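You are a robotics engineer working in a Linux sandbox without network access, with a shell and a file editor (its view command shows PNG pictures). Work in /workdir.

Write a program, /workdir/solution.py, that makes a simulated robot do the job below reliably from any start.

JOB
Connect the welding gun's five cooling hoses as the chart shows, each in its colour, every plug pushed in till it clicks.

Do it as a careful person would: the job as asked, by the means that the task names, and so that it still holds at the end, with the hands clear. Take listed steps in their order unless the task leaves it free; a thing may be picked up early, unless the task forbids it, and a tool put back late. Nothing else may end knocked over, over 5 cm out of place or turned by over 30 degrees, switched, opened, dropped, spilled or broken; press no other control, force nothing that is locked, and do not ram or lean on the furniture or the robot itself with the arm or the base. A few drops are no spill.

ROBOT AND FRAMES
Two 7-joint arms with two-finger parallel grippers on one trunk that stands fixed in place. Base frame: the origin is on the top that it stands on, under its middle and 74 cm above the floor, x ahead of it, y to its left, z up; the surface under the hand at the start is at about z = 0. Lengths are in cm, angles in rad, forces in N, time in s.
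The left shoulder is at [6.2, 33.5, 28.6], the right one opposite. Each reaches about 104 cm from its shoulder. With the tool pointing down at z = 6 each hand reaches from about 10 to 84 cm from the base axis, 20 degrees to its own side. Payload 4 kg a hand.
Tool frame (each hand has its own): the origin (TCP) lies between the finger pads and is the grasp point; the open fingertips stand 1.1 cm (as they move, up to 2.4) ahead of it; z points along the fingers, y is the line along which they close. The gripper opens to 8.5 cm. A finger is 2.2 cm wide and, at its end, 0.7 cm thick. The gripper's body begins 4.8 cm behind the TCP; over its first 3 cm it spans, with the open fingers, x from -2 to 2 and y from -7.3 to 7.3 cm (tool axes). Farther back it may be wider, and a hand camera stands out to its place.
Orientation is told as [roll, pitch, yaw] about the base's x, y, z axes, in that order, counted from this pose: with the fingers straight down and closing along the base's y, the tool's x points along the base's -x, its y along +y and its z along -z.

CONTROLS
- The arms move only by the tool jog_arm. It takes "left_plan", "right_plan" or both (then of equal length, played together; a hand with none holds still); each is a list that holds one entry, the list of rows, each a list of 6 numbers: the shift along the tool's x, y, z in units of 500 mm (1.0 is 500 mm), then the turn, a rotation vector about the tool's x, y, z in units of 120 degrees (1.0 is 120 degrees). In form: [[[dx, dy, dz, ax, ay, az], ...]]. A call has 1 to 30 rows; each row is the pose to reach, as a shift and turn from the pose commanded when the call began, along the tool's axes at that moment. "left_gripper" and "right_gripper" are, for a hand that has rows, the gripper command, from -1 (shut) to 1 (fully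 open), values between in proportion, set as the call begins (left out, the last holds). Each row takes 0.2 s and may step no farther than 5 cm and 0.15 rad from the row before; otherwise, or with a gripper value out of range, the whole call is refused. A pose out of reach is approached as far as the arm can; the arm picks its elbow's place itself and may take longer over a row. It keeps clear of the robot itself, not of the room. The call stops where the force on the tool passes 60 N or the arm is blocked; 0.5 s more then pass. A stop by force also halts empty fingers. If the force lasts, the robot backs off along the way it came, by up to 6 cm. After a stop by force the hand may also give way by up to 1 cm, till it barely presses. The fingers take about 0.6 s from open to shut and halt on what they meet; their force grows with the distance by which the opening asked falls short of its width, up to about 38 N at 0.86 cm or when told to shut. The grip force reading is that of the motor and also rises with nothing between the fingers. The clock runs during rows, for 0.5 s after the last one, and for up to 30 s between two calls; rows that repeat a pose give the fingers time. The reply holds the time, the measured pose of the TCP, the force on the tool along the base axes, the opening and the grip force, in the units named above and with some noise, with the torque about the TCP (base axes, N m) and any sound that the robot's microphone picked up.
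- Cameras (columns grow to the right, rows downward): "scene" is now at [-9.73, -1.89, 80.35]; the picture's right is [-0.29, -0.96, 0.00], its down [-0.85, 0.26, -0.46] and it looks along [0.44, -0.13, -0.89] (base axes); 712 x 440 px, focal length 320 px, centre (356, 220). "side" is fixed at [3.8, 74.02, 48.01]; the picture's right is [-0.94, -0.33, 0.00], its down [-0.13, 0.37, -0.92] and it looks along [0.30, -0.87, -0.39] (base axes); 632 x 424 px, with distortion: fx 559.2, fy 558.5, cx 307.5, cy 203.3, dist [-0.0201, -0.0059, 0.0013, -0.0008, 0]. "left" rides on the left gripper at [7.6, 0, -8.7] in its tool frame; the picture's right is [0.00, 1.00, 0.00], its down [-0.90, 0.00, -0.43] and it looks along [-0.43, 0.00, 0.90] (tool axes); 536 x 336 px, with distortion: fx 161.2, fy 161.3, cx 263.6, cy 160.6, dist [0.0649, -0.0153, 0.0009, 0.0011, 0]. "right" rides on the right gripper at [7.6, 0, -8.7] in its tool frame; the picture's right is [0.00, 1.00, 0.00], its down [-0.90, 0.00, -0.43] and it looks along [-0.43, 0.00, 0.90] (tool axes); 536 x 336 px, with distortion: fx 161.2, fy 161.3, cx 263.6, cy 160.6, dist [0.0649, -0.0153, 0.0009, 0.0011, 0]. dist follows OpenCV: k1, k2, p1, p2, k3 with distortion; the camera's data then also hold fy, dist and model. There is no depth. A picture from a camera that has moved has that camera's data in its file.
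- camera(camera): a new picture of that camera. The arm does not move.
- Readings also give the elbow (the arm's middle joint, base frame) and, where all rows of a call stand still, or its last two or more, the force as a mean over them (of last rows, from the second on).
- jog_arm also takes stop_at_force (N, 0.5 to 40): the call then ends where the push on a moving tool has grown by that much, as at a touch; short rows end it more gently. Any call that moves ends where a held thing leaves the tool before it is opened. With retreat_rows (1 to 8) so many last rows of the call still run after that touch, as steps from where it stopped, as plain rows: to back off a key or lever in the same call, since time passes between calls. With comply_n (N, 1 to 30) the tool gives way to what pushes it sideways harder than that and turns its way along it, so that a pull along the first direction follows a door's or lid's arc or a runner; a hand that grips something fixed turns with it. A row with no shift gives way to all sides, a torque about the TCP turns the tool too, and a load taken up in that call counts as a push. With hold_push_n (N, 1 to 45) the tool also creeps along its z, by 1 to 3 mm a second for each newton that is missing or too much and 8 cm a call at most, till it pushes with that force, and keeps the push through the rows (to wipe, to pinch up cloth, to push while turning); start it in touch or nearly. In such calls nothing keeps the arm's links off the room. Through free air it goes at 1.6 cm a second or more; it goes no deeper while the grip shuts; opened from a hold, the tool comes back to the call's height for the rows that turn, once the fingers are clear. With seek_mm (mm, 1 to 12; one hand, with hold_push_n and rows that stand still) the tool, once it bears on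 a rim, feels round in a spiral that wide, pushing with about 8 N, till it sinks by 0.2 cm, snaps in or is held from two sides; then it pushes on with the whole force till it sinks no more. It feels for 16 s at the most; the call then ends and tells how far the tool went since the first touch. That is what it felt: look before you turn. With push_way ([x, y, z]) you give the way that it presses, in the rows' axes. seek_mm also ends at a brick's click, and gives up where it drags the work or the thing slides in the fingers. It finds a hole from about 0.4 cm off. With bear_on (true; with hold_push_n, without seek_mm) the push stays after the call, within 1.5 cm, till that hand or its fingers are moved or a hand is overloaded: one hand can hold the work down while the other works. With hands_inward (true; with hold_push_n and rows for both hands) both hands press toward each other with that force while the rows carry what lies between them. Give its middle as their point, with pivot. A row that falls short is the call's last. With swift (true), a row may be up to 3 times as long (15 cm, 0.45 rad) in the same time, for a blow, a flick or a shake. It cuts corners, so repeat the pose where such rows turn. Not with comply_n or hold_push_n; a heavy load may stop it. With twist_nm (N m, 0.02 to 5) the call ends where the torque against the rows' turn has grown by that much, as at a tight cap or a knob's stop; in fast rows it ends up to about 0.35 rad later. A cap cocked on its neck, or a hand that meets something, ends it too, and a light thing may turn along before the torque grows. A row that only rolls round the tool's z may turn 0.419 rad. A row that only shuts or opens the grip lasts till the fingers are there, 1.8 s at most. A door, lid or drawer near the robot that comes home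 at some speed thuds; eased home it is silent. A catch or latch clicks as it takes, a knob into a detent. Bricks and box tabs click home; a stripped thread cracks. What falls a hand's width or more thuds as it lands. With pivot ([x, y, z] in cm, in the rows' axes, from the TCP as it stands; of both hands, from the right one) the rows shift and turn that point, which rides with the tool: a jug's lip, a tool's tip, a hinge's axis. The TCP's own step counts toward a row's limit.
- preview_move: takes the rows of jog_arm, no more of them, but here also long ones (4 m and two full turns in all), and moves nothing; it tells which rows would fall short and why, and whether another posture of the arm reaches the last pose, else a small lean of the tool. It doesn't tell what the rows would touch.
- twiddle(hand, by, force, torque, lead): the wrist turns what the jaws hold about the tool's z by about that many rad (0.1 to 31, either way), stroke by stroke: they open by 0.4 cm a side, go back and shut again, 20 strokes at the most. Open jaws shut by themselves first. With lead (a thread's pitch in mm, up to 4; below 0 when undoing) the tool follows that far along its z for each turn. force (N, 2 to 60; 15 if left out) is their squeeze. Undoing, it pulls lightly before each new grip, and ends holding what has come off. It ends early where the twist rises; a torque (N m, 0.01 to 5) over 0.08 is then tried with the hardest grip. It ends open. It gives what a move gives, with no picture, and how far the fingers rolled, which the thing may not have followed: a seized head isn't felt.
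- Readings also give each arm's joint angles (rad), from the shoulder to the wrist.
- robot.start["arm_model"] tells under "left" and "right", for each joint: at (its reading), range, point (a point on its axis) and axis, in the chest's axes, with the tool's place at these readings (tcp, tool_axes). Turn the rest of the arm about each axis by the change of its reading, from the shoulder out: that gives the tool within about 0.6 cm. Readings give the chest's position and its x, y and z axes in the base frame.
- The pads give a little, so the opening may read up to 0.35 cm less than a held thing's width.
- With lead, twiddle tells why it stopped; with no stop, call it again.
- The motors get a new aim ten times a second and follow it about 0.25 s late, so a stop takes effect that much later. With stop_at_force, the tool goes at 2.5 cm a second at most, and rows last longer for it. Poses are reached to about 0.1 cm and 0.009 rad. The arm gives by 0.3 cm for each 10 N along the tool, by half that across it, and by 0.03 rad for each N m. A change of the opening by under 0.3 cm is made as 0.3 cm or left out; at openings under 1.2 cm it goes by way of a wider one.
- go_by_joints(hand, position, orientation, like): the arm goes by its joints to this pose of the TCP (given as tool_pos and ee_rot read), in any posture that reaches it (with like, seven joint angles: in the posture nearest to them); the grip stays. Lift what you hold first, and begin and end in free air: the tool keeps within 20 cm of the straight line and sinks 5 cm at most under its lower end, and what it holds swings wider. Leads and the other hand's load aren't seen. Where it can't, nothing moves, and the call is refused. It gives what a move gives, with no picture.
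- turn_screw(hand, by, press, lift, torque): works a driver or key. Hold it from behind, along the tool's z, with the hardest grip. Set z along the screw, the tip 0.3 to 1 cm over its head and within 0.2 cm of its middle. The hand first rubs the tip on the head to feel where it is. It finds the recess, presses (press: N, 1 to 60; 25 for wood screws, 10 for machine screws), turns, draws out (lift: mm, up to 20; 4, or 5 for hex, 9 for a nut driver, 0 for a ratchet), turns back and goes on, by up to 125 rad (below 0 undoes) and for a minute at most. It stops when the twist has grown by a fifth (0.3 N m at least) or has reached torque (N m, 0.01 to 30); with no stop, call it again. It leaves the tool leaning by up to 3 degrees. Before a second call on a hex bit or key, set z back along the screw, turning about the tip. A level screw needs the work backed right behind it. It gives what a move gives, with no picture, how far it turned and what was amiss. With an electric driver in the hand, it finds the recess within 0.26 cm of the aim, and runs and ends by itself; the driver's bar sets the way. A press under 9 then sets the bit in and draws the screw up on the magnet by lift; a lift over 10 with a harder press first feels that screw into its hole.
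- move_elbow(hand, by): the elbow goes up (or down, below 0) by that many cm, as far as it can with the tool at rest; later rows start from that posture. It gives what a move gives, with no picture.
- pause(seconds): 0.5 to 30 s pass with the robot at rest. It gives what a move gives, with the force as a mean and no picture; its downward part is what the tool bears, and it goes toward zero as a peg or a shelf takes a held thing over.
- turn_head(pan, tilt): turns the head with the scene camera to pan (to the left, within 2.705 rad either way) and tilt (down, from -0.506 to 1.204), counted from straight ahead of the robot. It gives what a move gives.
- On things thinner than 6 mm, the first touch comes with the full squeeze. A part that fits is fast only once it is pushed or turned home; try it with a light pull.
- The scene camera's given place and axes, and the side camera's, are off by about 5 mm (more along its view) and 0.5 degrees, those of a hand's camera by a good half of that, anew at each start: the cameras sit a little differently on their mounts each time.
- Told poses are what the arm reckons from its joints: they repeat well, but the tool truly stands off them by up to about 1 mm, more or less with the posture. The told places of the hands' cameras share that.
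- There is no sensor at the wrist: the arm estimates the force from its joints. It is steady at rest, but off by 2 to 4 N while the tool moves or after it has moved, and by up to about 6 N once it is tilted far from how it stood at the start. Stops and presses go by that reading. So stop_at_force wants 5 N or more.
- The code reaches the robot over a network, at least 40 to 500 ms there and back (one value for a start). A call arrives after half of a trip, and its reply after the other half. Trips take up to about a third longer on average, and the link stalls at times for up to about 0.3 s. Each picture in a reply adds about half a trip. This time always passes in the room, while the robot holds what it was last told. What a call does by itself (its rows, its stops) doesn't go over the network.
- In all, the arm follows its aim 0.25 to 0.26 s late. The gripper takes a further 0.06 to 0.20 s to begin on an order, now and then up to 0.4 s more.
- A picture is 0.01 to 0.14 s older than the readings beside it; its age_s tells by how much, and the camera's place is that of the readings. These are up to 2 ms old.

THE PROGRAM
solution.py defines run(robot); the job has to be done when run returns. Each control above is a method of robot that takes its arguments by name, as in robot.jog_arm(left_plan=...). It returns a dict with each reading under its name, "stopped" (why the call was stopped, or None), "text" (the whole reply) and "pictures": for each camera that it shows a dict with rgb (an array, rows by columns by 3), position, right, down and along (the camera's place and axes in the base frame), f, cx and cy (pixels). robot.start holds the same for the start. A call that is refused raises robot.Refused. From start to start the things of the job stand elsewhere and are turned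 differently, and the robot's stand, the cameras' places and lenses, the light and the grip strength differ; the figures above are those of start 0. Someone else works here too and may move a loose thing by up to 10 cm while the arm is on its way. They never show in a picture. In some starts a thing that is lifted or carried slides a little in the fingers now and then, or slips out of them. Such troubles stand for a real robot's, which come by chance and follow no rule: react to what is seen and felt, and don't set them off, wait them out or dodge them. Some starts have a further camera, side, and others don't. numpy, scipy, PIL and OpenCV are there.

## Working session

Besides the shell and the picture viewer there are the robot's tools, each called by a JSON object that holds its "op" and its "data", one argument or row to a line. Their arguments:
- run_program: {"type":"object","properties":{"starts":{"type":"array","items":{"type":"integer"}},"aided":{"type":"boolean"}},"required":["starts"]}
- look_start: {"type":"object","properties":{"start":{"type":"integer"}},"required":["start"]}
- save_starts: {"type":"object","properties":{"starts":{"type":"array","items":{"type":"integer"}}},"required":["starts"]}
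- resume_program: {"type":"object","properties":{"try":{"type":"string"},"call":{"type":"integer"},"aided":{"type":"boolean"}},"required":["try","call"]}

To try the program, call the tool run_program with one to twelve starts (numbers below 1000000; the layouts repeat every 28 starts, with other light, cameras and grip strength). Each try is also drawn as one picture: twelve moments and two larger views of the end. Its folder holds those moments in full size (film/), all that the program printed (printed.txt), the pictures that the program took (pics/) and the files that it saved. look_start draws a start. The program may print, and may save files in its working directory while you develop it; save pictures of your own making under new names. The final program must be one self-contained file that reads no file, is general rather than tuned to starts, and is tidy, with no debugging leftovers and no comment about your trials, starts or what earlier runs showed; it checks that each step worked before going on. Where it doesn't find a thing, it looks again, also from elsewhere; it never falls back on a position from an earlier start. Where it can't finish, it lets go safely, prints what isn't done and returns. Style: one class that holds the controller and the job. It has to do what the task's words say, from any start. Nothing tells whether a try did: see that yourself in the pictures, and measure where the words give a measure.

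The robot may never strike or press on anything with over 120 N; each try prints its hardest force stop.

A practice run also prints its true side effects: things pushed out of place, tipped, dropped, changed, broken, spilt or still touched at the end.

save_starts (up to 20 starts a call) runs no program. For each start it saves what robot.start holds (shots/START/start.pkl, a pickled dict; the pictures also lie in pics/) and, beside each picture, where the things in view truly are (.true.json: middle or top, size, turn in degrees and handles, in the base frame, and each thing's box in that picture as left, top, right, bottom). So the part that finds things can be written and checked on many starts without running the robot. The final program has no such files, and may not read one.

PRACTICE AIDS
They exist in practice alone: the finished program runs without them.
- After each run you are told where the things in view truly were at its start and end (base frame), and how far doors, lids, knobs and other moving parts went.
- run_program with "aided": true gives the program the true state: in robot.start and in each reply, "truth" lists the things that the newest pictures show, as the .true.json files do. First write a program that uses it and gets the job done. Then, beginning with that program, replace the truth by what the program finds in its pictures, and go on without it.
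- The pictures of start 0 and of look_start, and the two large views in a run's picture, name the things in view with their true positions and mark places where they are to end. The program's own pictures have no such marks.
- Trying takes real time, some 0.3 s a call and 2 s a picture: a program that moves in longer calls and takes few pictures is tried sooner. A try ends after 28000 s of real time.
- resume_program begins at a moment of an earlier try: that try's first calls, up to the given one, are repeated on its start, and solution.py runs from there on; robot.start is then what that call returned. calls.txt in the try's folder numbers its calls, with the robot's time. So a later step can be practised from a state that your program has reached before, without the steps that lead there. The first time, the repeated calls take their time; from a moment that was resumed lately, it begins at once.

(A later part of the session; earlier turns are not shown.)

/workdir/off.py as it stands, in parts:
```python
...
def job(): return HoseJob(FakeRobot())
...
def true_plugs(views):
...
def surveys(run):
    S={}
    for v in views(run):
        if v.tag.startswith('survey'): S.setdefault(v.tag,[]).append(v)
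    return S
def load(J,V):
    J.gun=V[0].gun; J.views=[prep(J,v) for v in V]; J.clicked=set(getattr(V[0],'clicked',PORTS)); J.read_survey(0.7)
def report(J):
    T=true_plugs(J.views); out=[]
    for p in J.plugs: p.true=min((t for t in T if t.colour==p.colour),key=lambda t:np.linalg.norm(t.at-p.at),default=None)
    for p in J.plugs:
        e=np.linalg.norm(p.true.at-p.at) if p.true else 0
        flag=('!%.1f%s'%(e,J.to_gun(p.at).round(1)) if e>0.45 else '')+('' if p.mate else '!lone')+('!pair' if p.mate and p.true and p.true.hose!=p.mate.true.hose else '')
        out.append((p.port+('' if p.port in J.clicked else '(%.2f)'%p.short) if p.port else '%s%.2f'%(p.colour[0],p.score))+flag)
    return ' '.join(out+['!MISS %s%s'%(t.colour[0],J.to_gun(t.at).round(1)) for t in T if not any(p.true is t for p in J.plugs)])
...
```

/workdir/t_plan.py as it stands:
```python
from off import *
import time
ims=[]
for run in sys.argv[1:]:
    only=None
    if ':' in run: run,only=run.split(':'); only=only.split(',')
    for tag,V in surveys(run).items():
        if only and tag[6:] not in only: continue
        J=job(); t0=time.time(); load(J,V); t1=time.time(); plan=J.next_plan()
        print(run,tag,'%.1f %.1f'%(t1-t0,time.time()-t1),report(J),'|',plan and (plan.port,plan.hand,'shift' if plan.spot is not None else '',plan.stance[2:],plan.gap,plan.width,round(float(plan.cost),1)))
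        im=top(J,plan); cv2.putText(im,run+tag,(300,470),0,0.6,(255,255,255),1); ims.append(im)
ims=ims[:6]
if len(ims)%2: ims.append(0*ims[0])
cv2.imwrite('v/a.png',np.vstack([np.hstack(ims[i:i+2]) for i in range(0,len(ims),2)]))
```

View /workdir/v/a.png

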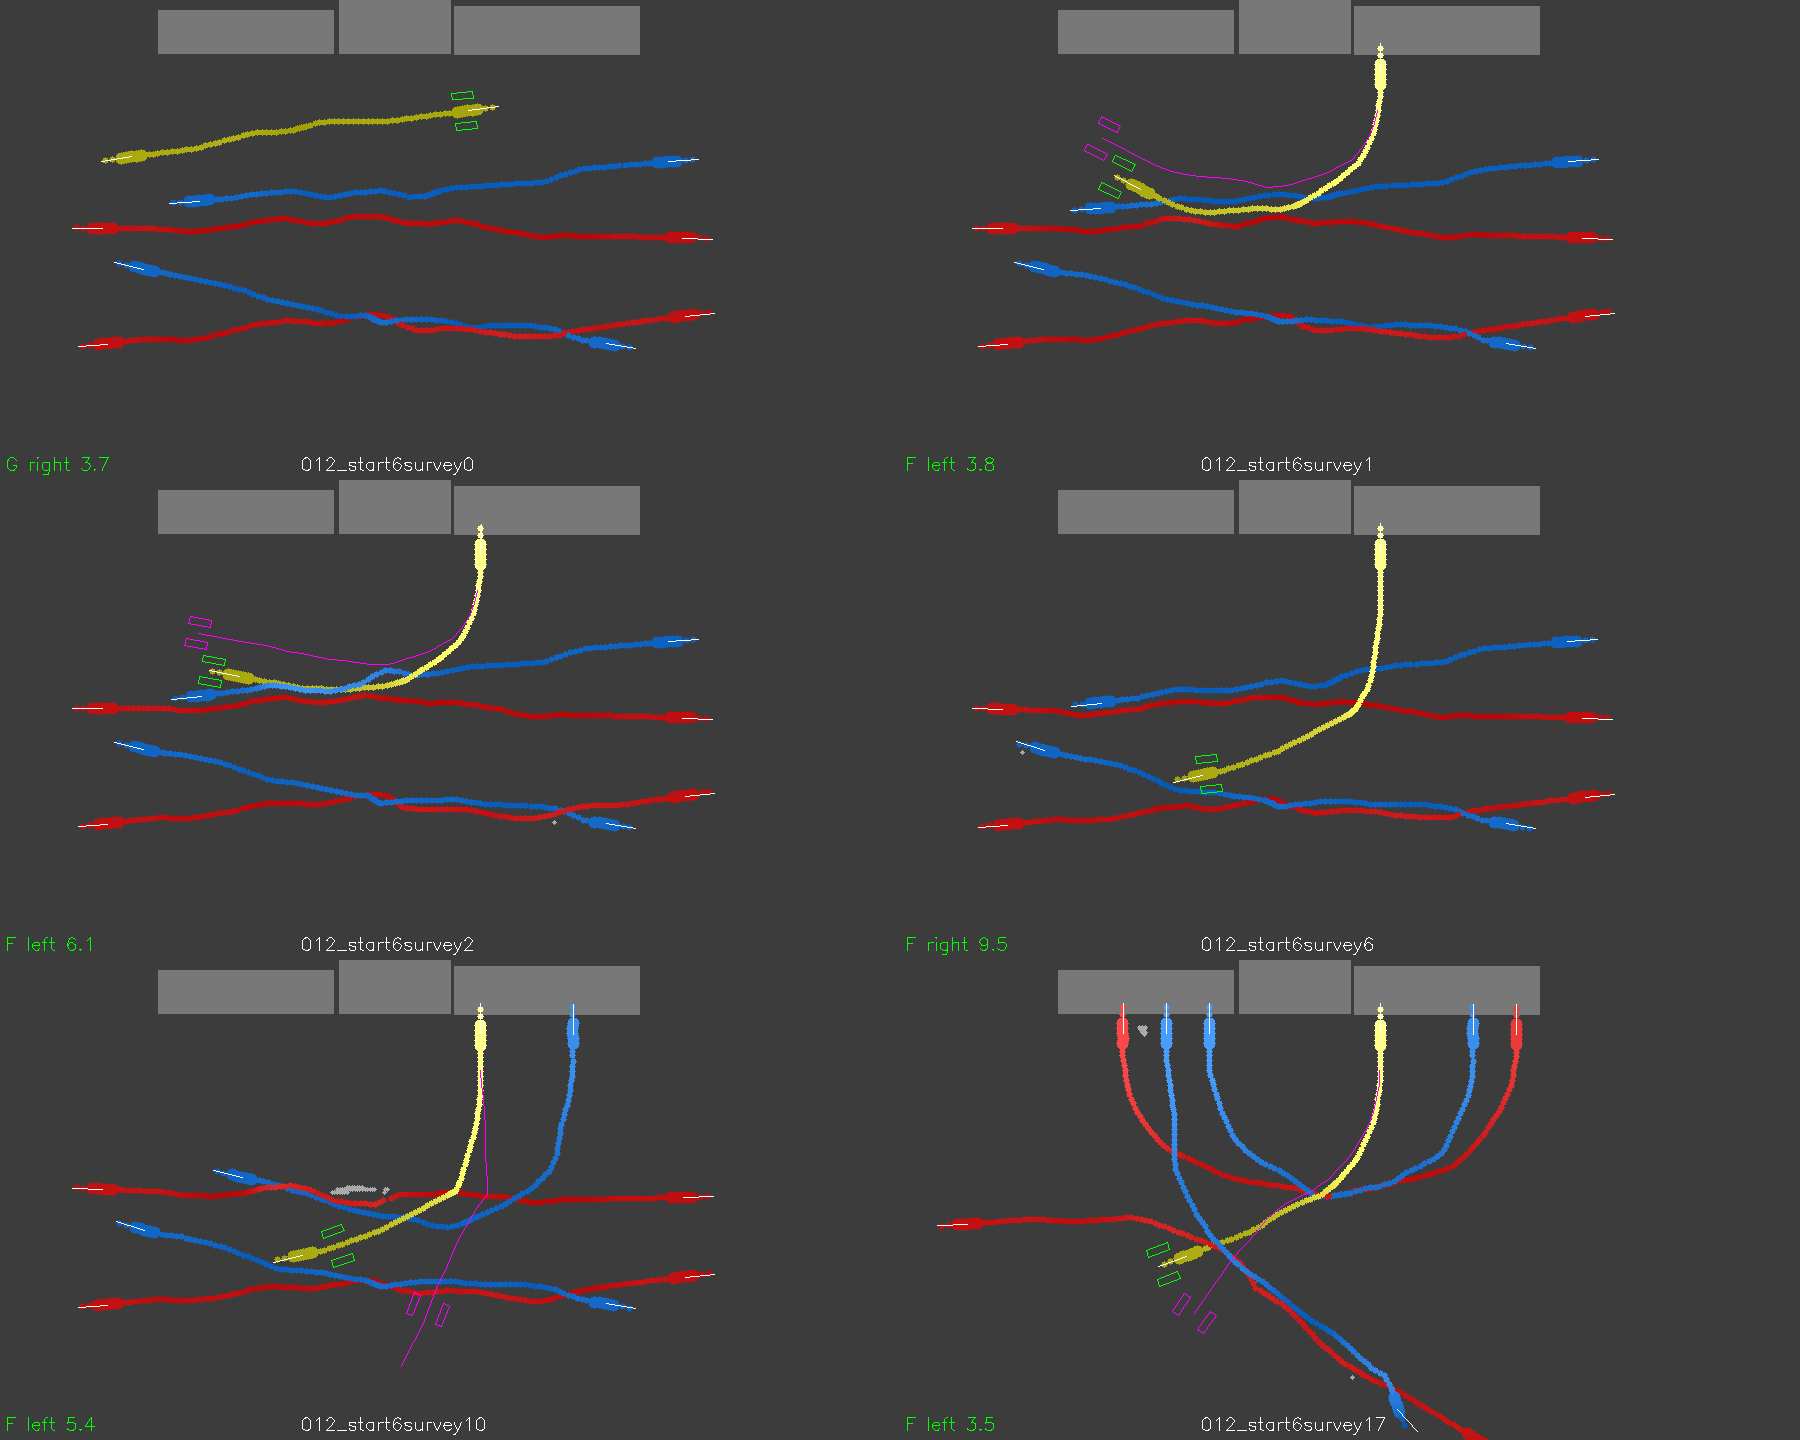

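View /workdir/runs/012_start6/film.png

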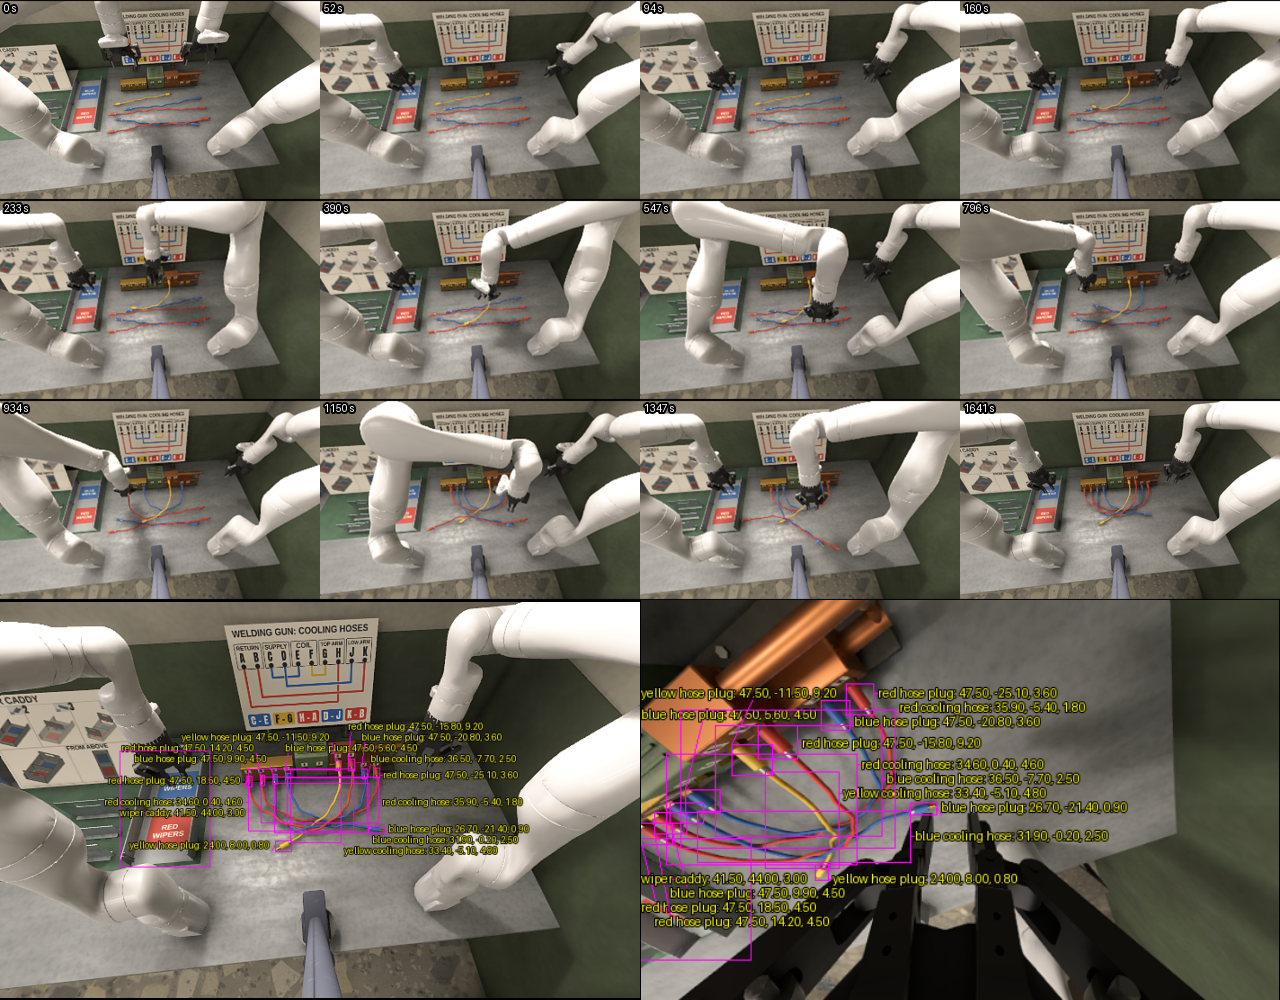

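```bash
cd /workdir; cat > cache.py <<'E'
from off import *
import os
os.makedirs('cache',exist_ok=True)
for run in sys.argv[1:]:
    out={}
    for tag,V in surveys(run).items():
        J=job(); load(J,V); T=true_plugs(J.views)
        out[tag]=dict(gun=J.gun,plugs=J.plugs,seated=J.seated,clicked=J.clicked,untraced=J.untraced,true=T,report=report(J),n=V[0].n)
        for v in V:
            for k in ('hues','free','rgb'): vars(v).pop(k,None)
    pickle.dump(out,open(f'cache/{run}.pkl','wb'))
E
cat lv.py; free -m; (OMP_NUM_THREADS=1 nohup sh -c 'for s in 6 9 10 12 2 5 7 8 11 13 1 4; do python3 cache.py 012_start$s; done' > cache.log 2>&1 &) ; for s in 9; do grep -v '^  ' runs/012_start$s/log.txt | grep -v '^aim\|^grip' | sed 's/array//g; s/  */ /g' | cut -c1-170; done
```

```text
import pickle, glob, cv2, numpy as np
from types import SimpleNamespace
def lv(f):
    d=pickle.load(open(f,'rb')); d['rgb']=cv2.imdecode(d['rgb'],1).astype(np.float32); v=SimpleNamespace(**d); v.file=f
    v.things=(v.truth['things'] if isinstance(v.truth,dict) else v.truth) if v.truth else []
    return v
def views(run): return [lv(f) for f in sorted(glob.glob(f'runs/{run}/view*.pkl'))]
def save(v,f,scale=1,flip=True):
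    im=v.rgb[...,::-1].astype(np.uint8)
    if flip and v.camera in('left','right'): pass
    cv2.imwrite(f,cv2.resize(im,None,fx=scale,fy=scale,interpolation=cv2.INTER_CUBIC))
               total        used        free      shared  buff/cache   available
Mem:            3984         346        3223          13         660        3638
Swap:              0           0           0
== survey0 t=71 view7 r0.96[-28.7, -5.5, 0.9] r0.93[-14.4, -61.6, 1.1] r0.97[-19.1, 7.8, 0.8]!lone r0.93[-22.0, -48.2, 1.1]!lone b0.94[-11.5, 7.7, 0.9] b0.92[-12.5, -46.8
PLAN connectF left [-6.34 -0.29 0.59] [ 1.5 0.33 -0.08] cost 1.7 2.4 1.6 
push F True True
== survey1 t=141 view21 r0.97[-19.1, 7.8, 0.8] r0.95[-28.5, -5.5, 0.9] r0.94[-22.0, -48.2, 1.1] r0.93[-14.3, -61.5, 1.1] b0.94[-11.5, 7.7, 0.9] b0.91[-24.9, -37.1, 1.0] b
PLAN shiftG right [ -7.93 -48.35 0.1 ] [-0.96 0. 0. ] cost 3.6 2.4 0.76 ('spot', ([ -6.5 , -52.14, 0.42]), ([-1.41, 0.11, 0. ]))
== survey2 t=194 view31 r0.95[-28.3, -5.4, 0.9] r0.93[-14.1, -61.6, 1.0] r0.97[-19.1, 7.9, 0.8]!lone r0.93[-22.1, -48.3, 1.1]!lone b0.94[-11.5, 7.7, 0.9] b0.92[-11.6, -48
PLAN connectG right [ -7.99 -49.35 0.34] [-1.18 0.22 0. ] cost 0.2 2.4 1.6 
push G True True
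== survey3 t=271 view45 r0.97[-19.1, 7.9, 0.8] r0.95[-28.3, -5.4, 0.9] r0.93[-22.1, -48.3, 1.1] r0.93[-14.1, -61.5, 1.0] b0.94[-11.5, 7.7, 0.9] b0.92[-11.5, -48.1, 0.9] b
PLAN connectJ right [-11.55 -47.91 0.35] [-1.54 0.12 0. ] cost 0.4 2.4 1.6 
push J True True
== survey4 t=345 view59 r0.97[-19.0, 7.8, 0.7] r0.95[-28.2, -5.4, 0.9] r0.93[-22.0, -48.4, 1.1] r0.92[-14.0, -61.5, 1.1] J!lone b0.94[-11.3, 7.6, 0.9] b0.90[-24.8, -37.2,
PLAN connectB left [-19.02 7.62 0.27] [1.7 0.16 0. ] cost 0.6 2.4 1.6 
push B True True
== survey5 t=418 view73 B!lone r0.95[-28.1, -5.4, 0.9] r0.92[-13.9, -61.5, 1.0] J b0.94[-11.1, 7.4, 0.8] b0.91[-18.8, -4.7, 0.9] b0.89[-24.4, -37.6, 1.0] F G !MISS r[-18.
PLAN connectD left [-18.77 -4.92 0.3 ] [1.52 0.06 0. ] cost 0.5 2.4 1.6 
push D True True
== survey6 t=485 view87 B!lone r0.95[-27.8, -6.6, 0.9] r0.91[-13.3, -62.5, 1.0] D J b0.93[-9.5, 5.9, 0.8] b0.90[-24.2, -38.2, 1.1] F G !MISS r[-18.5, -49.0, 0.9]
PLAN connectC left [-9.55 5.75 0.36] [1.31 0.24 0. ] cost 0.2 2.4 1.6 
push C True True
== survey7 t=554 view101 B!lone r0.94[-26.3, -9.3, 0.9] r0.91[-13.8, -65.7, 1.0] C D J b0.85[-20.9, -40.8, 1.0] F G !MISS r[-17.0, -51.9, 1.2]
PLAN shiftE left [-21.73 -43.38 0.1 ] [-1.89 0. 0. ] cost 8.4 2.4 0.76 ('spot', ([-27.72, -35.49, 0.3 ]), ([-1.44, -0. , 0. ]))
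== survey8 t=615 view111 B!lone r0.94[-25.8, -8.4, 0.9] r0.91[-14.8, -64.6, 0.9] C D J b0.85[-25.1, -39.0, 1.3]!0.6 F G !MISS r[-21.7, -51.8, 0.9]
PLAN shiftE left [-26.12 -41.45 0.1 ] [-1.96 0. 0. ] cost 8.4 2.4 0.76 ('spot', ([-17.33, -44.11, 0.52]), ([-1.66, 0.2 , 0. ]))
== survey9 t=677 view121 B!lone r0.94[-22.7, -10.7, 0.9] r0.91[-14.7, -67.4, 1.0] C D J b0.83[-16.3, -41.5, 1.3] F G !MISS r[-16.2, -52.4, 0.8]
PLAN connectE right [-16.32 -41.54 0.73] [-1.29 0.61 0. ] cost 1.6 2.4 1.6 
GLIDE FAILED right [32.11, -27.98, 0.73, -1.32, 0.61, 0.0] stopped in row 3 (right hand): the force on the tool changed by as much as was asked; the commanded pose now li
TROUBLE something is in the way of the fingers
== survey10 t=717 view133 B!lone r0.93[-22.7, -10.7, 0.9] r0.91[-14.7, -67.4, 1.0] C D J b0.82[-16.3, -41.5, 1.4] F G !MISS r[-16.2, -52.4, 0.8]
PLAN shiftE right [-16.73 -40.14 0.1 ] [-1.28 0. 0. ] cost 7.0 2.4 1.6 ('spot', ([-12.8 , -40.38, 0.51]), ([-1.13, -0.19, 0. ]))
GLIDE FAILED right [31.75, -26.63, 0.1, -1.28, 0.0, 0.0] stopped in row 3 (right hand): the force on the tool changed by as much as was asked; the commanded pose now lies
TROUBLE something is in the way of the fingers
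== survey11 t=763 view144 B!lone r0.94[-22.7, -10.7, 0.9] r0.91[-14.7, -67.5, 1.0] C D J b0.83[-16.3, -41.5, 1.4] F G !MISS r[-16.3, -52.4, 0.8]
PLAN shiftE right [-15.51 -44. 0.88] [1.87 0. 0. ] cost 8.4 1.5 0.76 ('spot', ([-11.01, -44.07, 0.59]), ([2.02, 0.27, 0. ]))
== survey12 t=822 view154 B!lone r0.94[-19.8, -10.5, 1.0] r0.91[-14.5, -67.7, 1.0] C D J b0.90[-12.9, -42.0, 1.0] F G !MISS r[-15.3, -52.7, 0.8]
PLAN connectA right [-19.72 -10.7 0.49] [1.81 0.15 0. ] cost 1.2 2.4 1.6 
push A True False
== survey13 t=899 view168 A(0.80)!pair B!pair r0.89[-15.5, -51.2, 1.0]!lone C!lone D J F G !MISS b[-20.9, -42.7, 0.9] !MISS r[-18.8, -47.3, 1.0]
PLAN connectK right [-2.41 -0. 3.91] [-0. 0.15 0. ] cost 1.2 2.4 1.6 
push K True True
== survey14 t=982 view181 B K!lone r0.87[-14.7, -51.2, 1.0] C D J b0.72[-21.0, -43.3, 1.1] F G !MISS r[-17.4, -48.1, 0.9]
PLAN connectE left [-20.96 -43.11 0.85] [-1.55 0.34 0.24] cost 12.7 2.4 1.6 
TROUBLE the fingers do not hold what they should
== survey15 t=1045 view193 B!lone K r0.91[-20.3, -37.4, 2.3] C D J b0.86[-22.2, -44.4, 1.1] F G !MISS r[-19.3, -52.3, 0.8]
PLAN connectE left [-22.18 -44.14 0.56] [-1.57 0.05 0.08] cost 5.0 2.4 1.6 
push E True True
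== survey16 t=1122 view207 B K r0.93[-23.5, -51.1, 1.0] r0.91[-49.5, -21.8, 1.0] C D E J F G
PLAN connectH right [ -1.57 -43.6 3.03] [-0. 0.3 0. ] cost 0.3 2.4 1.6 
push H True True
== survey17 t=1195 view220 B H!lone r0.94[-23.5, -51.2, 1.0] C D E J F G !MISS r[-58.4, -35.0, -0.1]
PLAN connectK right [-23.51 -50.97 0.63] [-1.72 0.25 -0.16] cost 5.1 2.4 1.6 
push K True True
== survey18 t=1266 view234 B H!lone K C D E J F G !MISS r[-58.4, -34.9, -0.1]
== survey19 t=1296 view234 B H!lone K C D E J F G !MISS r[-58.4, -34.9, -0.1]
== survey20 t=1332 view244 B H K r0.59[-36.3, -35.9, 1.9]!22.2 C D E J F G
PLAN shiftA left [-35.78 -35.61 1.86] [ 0.58 -0.2 0. ] cost 15.7 2.4 1.6 ('spot', ([-30.19, -20.39, 1.29]), ([ 0.43, -1.13, 0. ]))
TROUBLE the fingers do not hold what they should
== survey21 t=1386 view265 B H!lone K C D E J F G !MISS r[-58.1, -34.7, -0.1]
== survey22 t=1417 view265 B H!lone K C D E J F G !MISS r[-58.1, -34.7, -0.1]
== survey23 t=1451 view275 B H!lone K C D E J F G !MISS r[-58.1, -34.7, -0.1]
== survey24 t=1487 view285 B H!lone K C D E J F G !MISS r[-58.1, -34.7, -0.1]
== survey25 t=1522 view295 B H!lone K C D E J F G !MISS r[-58.1, -34.7, -0.1]
```

```bash
cd /workdir; cat > lg.sh <<'E'
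# compact log: lg.sh RUN [from] [to]
grep -v '^  ' runs/$1/log.txt | grep -v '^aim\|^grip' | sed 's/array//g; s/  */ /g; s/\[ /[/g; s/stopped in row.*: the force on the tool changed.*/TOUCH/' | awk '/^== survey/{o=$2" "$3" "$4; for(i=5;i<=NF;i++){ t=$i; while (t ~ /\[/ && t !~ /\]/) {i++; t=t $i}; if (t ~ /!/ || t ~ /^[A-K]/ || prev=="!MISS") o=o" "t; prev=t}; print o; next} {print}' | cut -c1-${W:-170}
E
sh lg.sh 012_start10
```

```text
survey0 t=114 view13
PLAN connectD right [-13.52 0.78 0.38] [1.63 0.26 0. ] cost 0.8 2.4 1.6 
push D False False
push D False False
push D False False
push D False False
push D True False
survey1 t=225 view27 D(0.75)
PLAN connectD right [-2.27 -12.9 3.93] [-0. 0.3 0. ] cost 0.2 2.4 1.6 
push D False False
push D True True
survey2 t=307 view40 D
PLAN connectJ left [-12.52 -44.64 0.44] [-1.06 0.32 0. ] cost 4.5 2.4 1.6 
GLIDE FAILED left [28.89, -30.81, 12.0, -0.0, 0.3, 0.0] None
TROUBLE the left hand did not get through
survey3 t=376 view52 D
PLAN connectJ left [-12.5 -48.6 0.41] [-1.33 0.28 0. ] cost 4.8 2.4 1.6 
push J True True
survey4 t=451 view66 D J
PLAN connectB left [-7.78 9.36 0.3 ] [1.58 0.14 0. ] cost 0.4 2.4 1.6 
push B True True
survey5 t=523 view80 B D J
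PLAN connectK left [-5.62 -46.98 0.41] [-0.9 0.29 0. ] cost 5.7 2.4 1.6 
push K True True
survey6 t=592 view94 B K D J
PLAN connectC right [-19.82 1.83 0.39] [1.66 0.25 0. ] cost 0.8 2.4 1.6 
push C True True
survey7 t=668 view108 B K C D J
PLAN shiftE right [-18.91 -15.47 0.35] [0.67 0. 0. ] cost 14.7 2.4 0.76 ('spot', ([-17.43, -17.5 , 0.45]), ([0.91, 0. , 0. ]))
GLIDE FAILED right [21.07, -8.99, 0.45, 0.91, 0.0, 0.0] TOUCH
survey8 t=732 view118 B K C D J
PLAN shiftE right [-20.01 -37.44 0.72] [1.42 -0.6 0. ] cost 10.3 2.4 0.76 ('spot', ([-16.7 , -38.21, 0.92]), ([1.57, -0.6 , 0. ]))
survey9 t=792 view128 B K C D J
PLAN connectE left [-16.78 -44.38 0.42] [-1.49 0.3 0. ] cost 3.0 2.4 1.6 
push E True True
survey10 t=866 view142 B K C D E J
PLAN connectA right [-27.48 4.36 0.32] [1.71 0.13 0. ] cost 1.7 2.4 1.6 
push A True True
survey11 t=949 view156 A B K C D E J
PLAN shiftH right [-24.5 -29.94 0.72] [1.46 -0.6 0. ] cost 11.6 2.4 0.76 ('spot', ([-21.39, -31.1 , 0.92]), ([1.6, -0.6, 0. ]))
survey12 t=1012 view166 A B K C D E J y0.76[-1.7,-3.6,1.0]!0.5
PLAN connectH left [-17.82 -45.79 0.34] [-1.33 0.15 0. ] cost 4.5 2.4 1.6 
push H True True
survey13 t=1081 view180 A B H K C D E J y0.77[-1.7,-3.5,0.9]!0.5
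survey14 t=1120 view180 A B H K C D E J y0.76[-1.7,-3.5,0.8]!0.5
survey15 t=1158 view190 A B H K C D E J
survey16 t=1194 view200 A B H K C D E J
survey17 t=1234 view210 A B H K C D E J y0.68[-1.2,-16.6,0.4]!13.5
```

```bash
cd /workdir; sh lg.sh 012_start12 | head -50; grep '^== survey0' runs/012_start10/log.txt runs/012_start12/log.txt; python3 t_plan.py 012_start10:0,7,13 012_start12:0,5,10 2>&1 | cut -c1-300
```

```text
survey0 t=133 view13
PLAN connectD left [-8.88 3.87 0.33] [1.68 0.09 0. ] cost 0.5 2.4 1.6 
push D True True
survey1 t=209 view27 D
PLAN connectJ left [-7.76 -43.06 0.39] [-0.94 0.23 0. ] cost 3.5 2.4 1.6 
push J True True
survey2 t=282 view41 D J
PLAN connectB right [-20.79 7.15 0.4 ] [1.58 0.28 0. ] cost 2.0 2.4 1.6 
GLIDE FAILED right [17.71, 18.42, 8.1, 1.58, 0.28, 0.01] None
TROUBLE the right hand did not get over the plug
survey3 t=327 view52 D J
PLAN connectK left [-20.66 -50.48 0.66] [-1.58 0.28 -0.16] cost 8.2 2.4 1.6 
GLIDE FAILED left [19.05, -34.81, 8.25, -1.58, 0.28, -0.16] None
TROUBLE the left hand did not get over the plug
survey4 t=374 view63 D J
PLAN shiftB left [-20.74 3.84 0.53] [-1.56 -0.4 0. ] cost 5.4 2.4 0.76 ('spot', ([-11.45, 2.54, 0.73]), ([-1.9, -0.4, 0. ]))
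survey5 t=442 view73 D J
PLAN connectB left [-10.19 5.47 0.4 ] [1.22 0.28 0. ] cost 0.3 2.4 1.6 
push B True True
survey6 t=520 view87 B D J y0.93[-2.3,-1.3,1.7]!1.0
PLAN connectK left [-21.04 -49.1 0.64] [-1.41 0.15 -0.24] cost 10.2 2.4 1.6 
push K True True
survey7 t=593 view101 B K D J y0.93[-2.3,-1.3,1.7]!1.0 y0.73[-2.1,-30.4,2.0]!5.5
PLAN connectG left [-1.69 -30.26 1.91] [-2.68 -0.76 0.4 ] cost 6.2 2.4 1.6 
TROUBLE the plug is not where it was seen
survey8 t=646 view113 B K D J y0.85[-1.9,-35.6,1.2]!lone !MISS y[-2.3,-1.8,0.8]
PLAN connectC right [-19.17 -5.36 0.4 ] [1.69 0.28 0. ] cost 1.0 2.4 1.6 
GLIDE FAILED right [19.56, 5.93, 8.1, 1.69, 0.28, 0.0] None
TROUBLE the right hand did not get over the plug
survey9 t=687 view124 B K D J y0.93[-2.3,-1.3,1.7]!1.0
PLAN connectE left [-8.19 -50.37 0.4 ] [-1.19 0.28 0. ] cost 2.8 2.4 1.6 
GLIDE FAILED left [28.94, -5.54, 12.0, -0.0, 0.3, 0.0] None
TROUBLE the left hand did not get through
survey10 t=749 view136 B K D J y0.94[-2.3,-1.3,1.7]!1.1
PLAN connectC right [-19.88 -6.81 0.37] [1.58 0.24 0. ] cost 0.9 2.4 1.6 
GLIDE FAILED right [18.6, 4.74, 8.14, 1.58, 0.24, 0.0] None
TROUBLE the right hand did not get over the plug
survey11 t=791 view147 B K D J y0.94[-2.3,-1.3,1.7]!1.0
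PLAN connectE left [-4.69 -48.46 0.4 ] [-0.82 0.28 0. ] cost 3.2 2.4 1.6 
push E True True
survey12 t=874 view161 B K r0.77[-26.7,-1.8,1.6]!1.0 D E J y0.93[-2.3,-1.3,1.7]!1.0
PLAN shiftC right [-24.13 -0.49 0.16] [1.11 0. 0. ] cost 6.3 2.4 0.76 ('spot', ([-18.11, 1.15, 0.35]), ([0.81, 0.05, 0. ]))
GLIDE FAILED right [14.34, 12.97, 8.16, 1.11, -0.05, 0.1] None
TROUBLE the right hand did not get over the plug
survey13 t=914 view172 B K r0.93[-24.2,-59.9,0.8]!lone D E J y0.94[-2.3,-1.3,1.7]!1.0 !MISS r[-27.2,-2.0,0.8]
PLAN connectC left [-25.52 -3.03 0.89] [1.08 0.13 0.16] cost 3.8 2.4 1.6 
GLIDE FAILED left [12.92, 10.33, 0.89, 1.1, 0.13, 0.16] TOUCH
TROUBLE something is in the way of the fingers
survey14 t=958 view184 B K r0.94[-24.2,-59.9,0.9]!lone D E J y0.94[-2.4,-1.3,1.7]!1.1 !MISS r[-27.3,-2.0,0.8]
PLAN shiftC right [-26.2 -4.5 0.53] [1.08 -0.4 0. ] cost 6.4 2.4 1.6 ('spot', ([-23.54, 2.54, 0.72]), ([1.23, -0.39, 0. ]))
runs/012_start10/log.txt:== survey0 t=114 view13 r0.96[-27.5, 4.6, 0.9] r0.95[-7.8, 9.6, 0.8] r0.94[-20.2, -53.0, 0.9] r0.93[-6.4, -48.4, 0.9] b0.95[-19.9, 2.1, 0.9] b0.95[-13.5, 1.0, 0.8] b0.93[-18.3, -44.9, 0.9] b0.93[-10.7, -46.0, 0.9] y0.92[-1.6, -3.1, 0.8] y0.88[-1.6, -37.1, 0.8]
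runs/012_start12/log.txt:== survey0 t=133 view13 r0.96[-20.8, 7.2, 1.0] r0.96[-25.4, -2.6, 1.0] r0.94[-20.7, -50.7, 0.8] r0.94[-24.1, -60.5, 0.9] b0.94[-8.3, -49.5, 0.9] b0.94[-3.6, -42.6, 0.9] b0.94[-8.9, 4.1, 0.9] b0.91[-19.3, -3.9, 0.9] y0.95[-2.2, -1.7, 0.9] y0.87[-1.8, -35.8, 1.0]
012_start10 survey0 8.8 3.4 r0.96 r0.95 r0.94 r0.93 b0.95 b0.95 b0.93 b0.93 y0.92 y0.88 | ('D', 'right', '', array([0.38, 1.63, 0.26, 0.  ]), 2.4, 1.6, 0.8)
012_start10 survey7 7.4 1.8 B K r0.96 r0.94 C D J b0.90 y0.83 y0.80 | ('E', 'right', 'shift', array([0.35, 0.67, 0.  , 0.  ]), 2.4, 0.76, 14.8)
012_start10 survey13 4.4 3.4 A B H K C D E J y0.78 y0.77!0.5[-1.7 -3.5  0.9] | None
012_start12 survey0 7.0 3.3 r0.96 r0.96 r0.94 r0.94 b0.94 b0.94 b0.94 b0.91 y0.95 y0.87 | ('D', 'left', '', array([0.33, 1.68, 0.09, 0.  ]), 2.4, 1.6, 0.5)
012_start12 survey5 7.7 3.2 r0.96 r0.95 r0.92 r0.92 D J b0.95 b0.94 y0.95 y0.85 | ('B', 'left', '', array([0.4 , 1.22, 0.28, 0.  ]), 2.4, 1.6, 0.3)
012_start12 survey10 7.4 3.2 B K r0.95 r0.92 D J b0.95 b0.93 y0.94!1.1[-2.3 -1.3  1.7] y0.84 | ('C', 'right', '', array([0.37, 1.58, 0.24, 0.  ]), 2.4, 1.6, 0.9)
```

View /workdir/v/a.png

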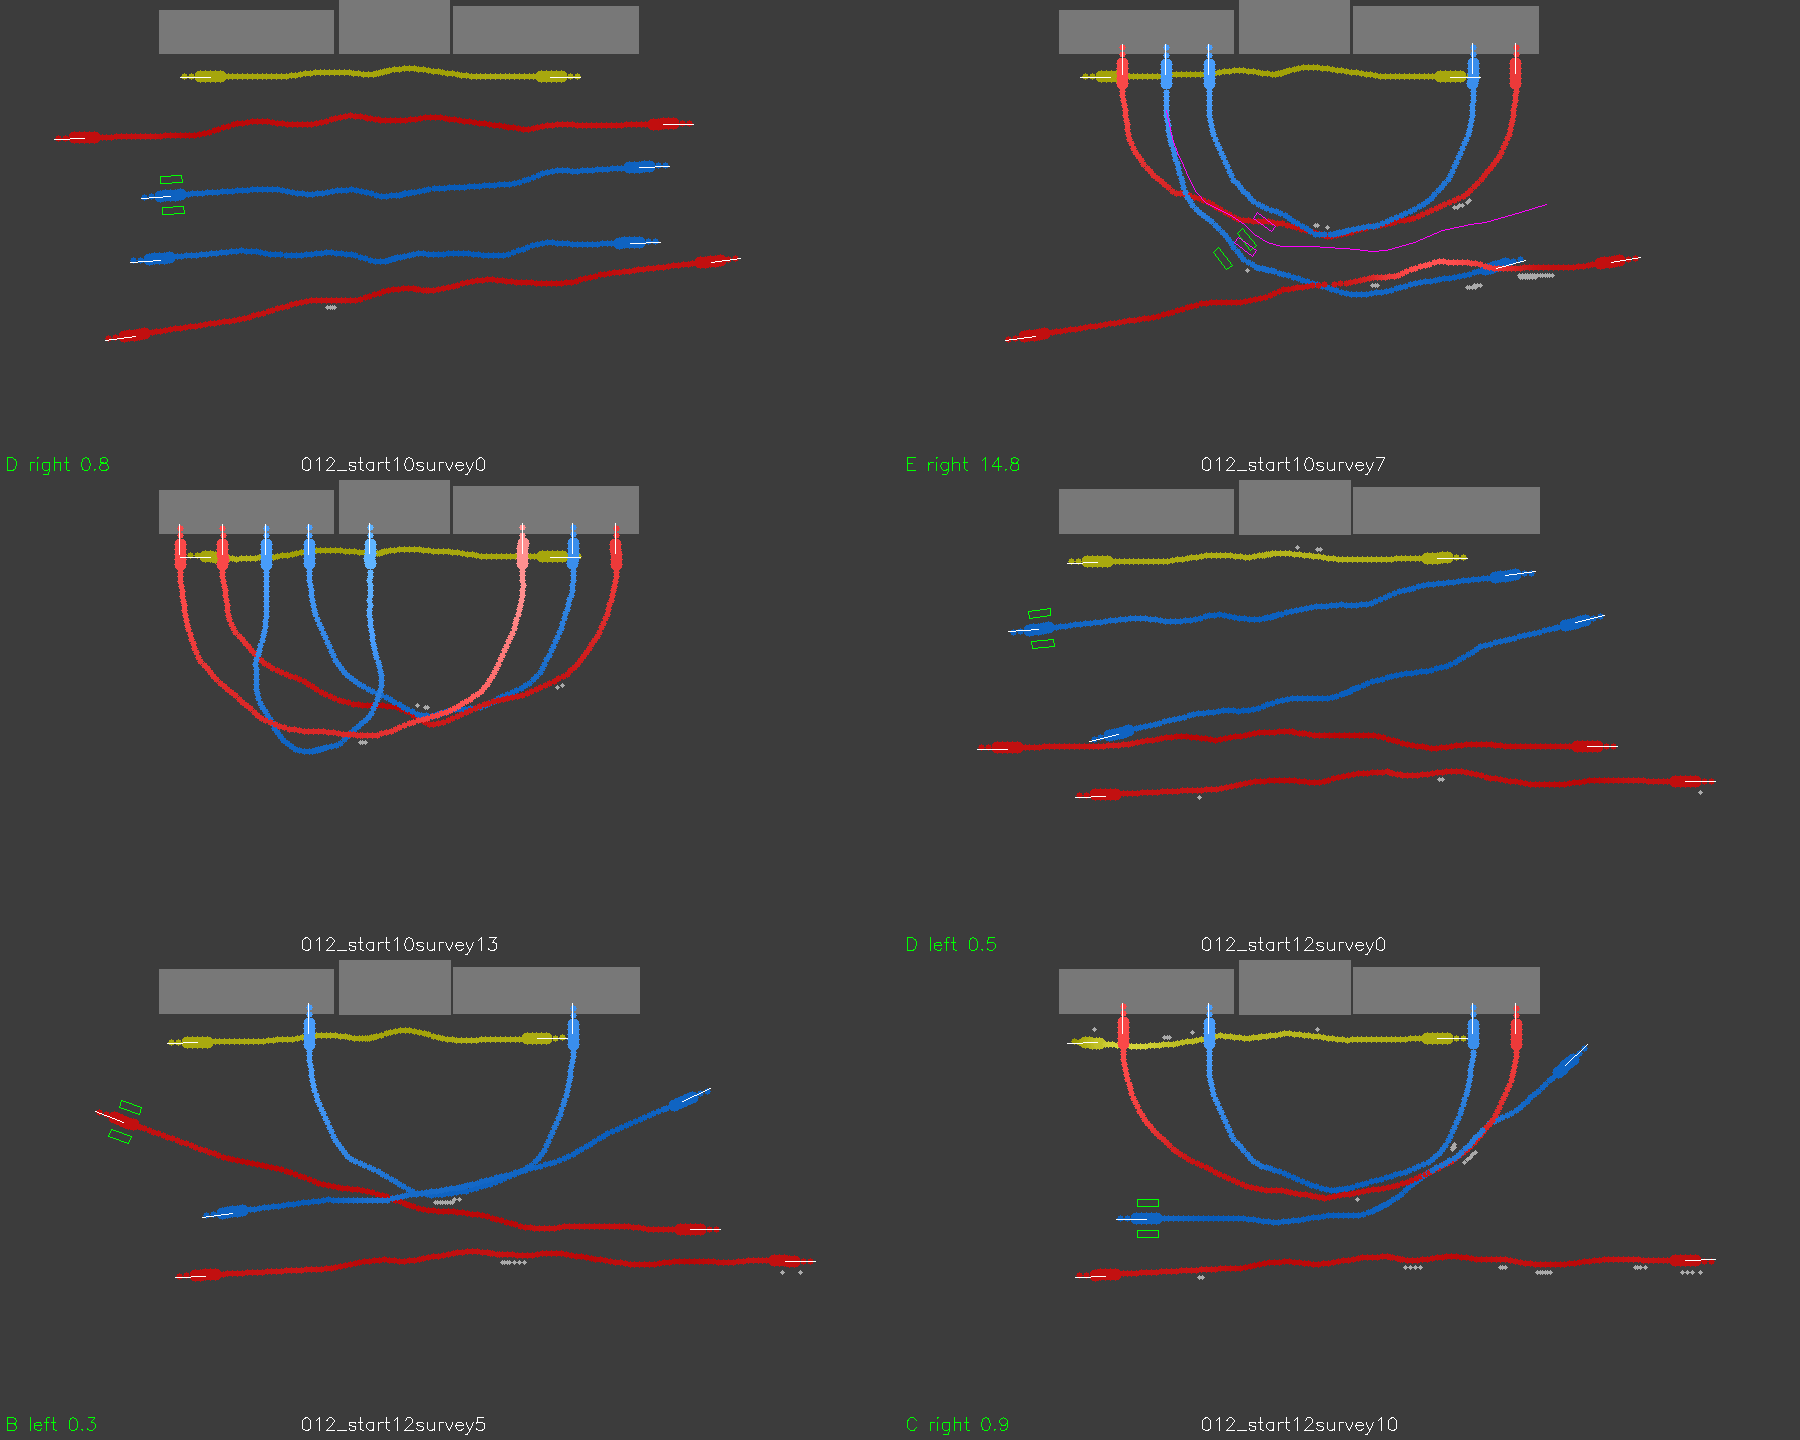

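```bash
cd /workdir; ls shots/0 shots/0/pics; cat cache.log; ls cache; python3 - <<'E'
import json,glob,numpy as np
for s in range(14):
    f=sorted(glob.glob(f'shots/{s}/pics/*scene*.true.json'))[0]
    d=json.load(open(f)); T=d['things'] if isinstance(d,dict) else d
    if s==0: print([ (t['name'],{k:v for k,v in t.items() if k not in('name','box')}) for t in T if 'gun' in t['name'] or 'port' in t['name']][:4]); print(set(t['name'] for t in T))
E
for s in 2 5 7 8 11 13 1 4 6 9 10 12; do grep '^== survey0' runs/012_start$s/log.txt | python3 -c "
import sys,re
l=sys.stdin.read(); P=re.findall(r'([rby])[0-9.]+\[([-0-9.]+), ([-0-9.]+)',l); P.sort(key=lambda p:-float(p[1])); print($s,P[:4])"; done
```

```text
shots/0:
pics
start.pkl

shots/0/pics:
000_left.json
000_left.png
000_left.true.json
000_right.json
000_right.png
000_right.true.json
000_scene.json
000_scene.png
000_scene.true.json
000_side.json
000_side.png
000_side.true.json
012_start6.pkl
[]
{'red hose plug', 'blue hose plug', 'blue cooling hose', 'red cooling hose', 'yellow cooling hose', 'yellow hose plug'}
2 [('b', '-2.8', '-46.5'), ('y', '-4.2', '-39.3'), ('b', '-4.8', '0.4'), ('r', '-7.1', '-54.3')]
5 [('b', '-0.4', '-57.5'), ('b', '-2.9', '-10.6'), ('r', '-5.2', '2.7'), ('y', '-11.1', '0.5')]
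7 [('b', '-2.9', '-38.3'), ('b', '-4.1', '8.6'), ('y', '-7.2', '-29.9'), ('r', '-7.6', '-53.1')]
8 [('y', '-2.5', '-11.9'), ('r', '-3.2', '3.9'), ('b', '-4.3', '-55.3'), ('y', '-4.5', '-4.9')]
11 [('y', '-1.6', '5.1'), ('y', '-1.9', '-28.7'), ('b', '-4.3', '-10.3'), ('b', '-13.3', '-56.5')]
13 [('y', '-1.9', '-16.8'), ('b', '-2.2', '-58.4'), ('r', '-2.4', '2.6'), ('y', '-4.8', '-50.5')]
1 [('y', '-2.2', '-37.9'), ('b', '-2.7', '-59.3'), ('y', '-4.5', '-4.0'), ('r', '-7.5', '2.8')]
4 [('y', '-1.3', '-26.8'), ('r', '-4.2', '6.2'), ('r', '-9.9', '-51.5'), ('b', '-12.4', '7.2')]
6 [('y', '-5.1', '-28.7'), ('y', '-9.7', '4.9'), ('b', '-10.2', '-48.7'), ('b', '-14.1', '-1.9')]
9 [('y', '-6.3', '-0.0'), ('y', '-8.2', '-34.0'), ('b', '-11.5', '7.7'), ('b', '-12.5', '-46.8')]
10 [('y', '-1.6', '-3.1'), ('y', '-1.6', '-37.1'), ('r', '-6.4', '-48.4'), ('r', '-7.8', '9.6')]
12 [('y', '-1.8', '-35.8'), ('y', '-2.2', '-1.7'), ('b', '-3.6', '-42.6'), ('b', '-8.3', '-49.5')]
```

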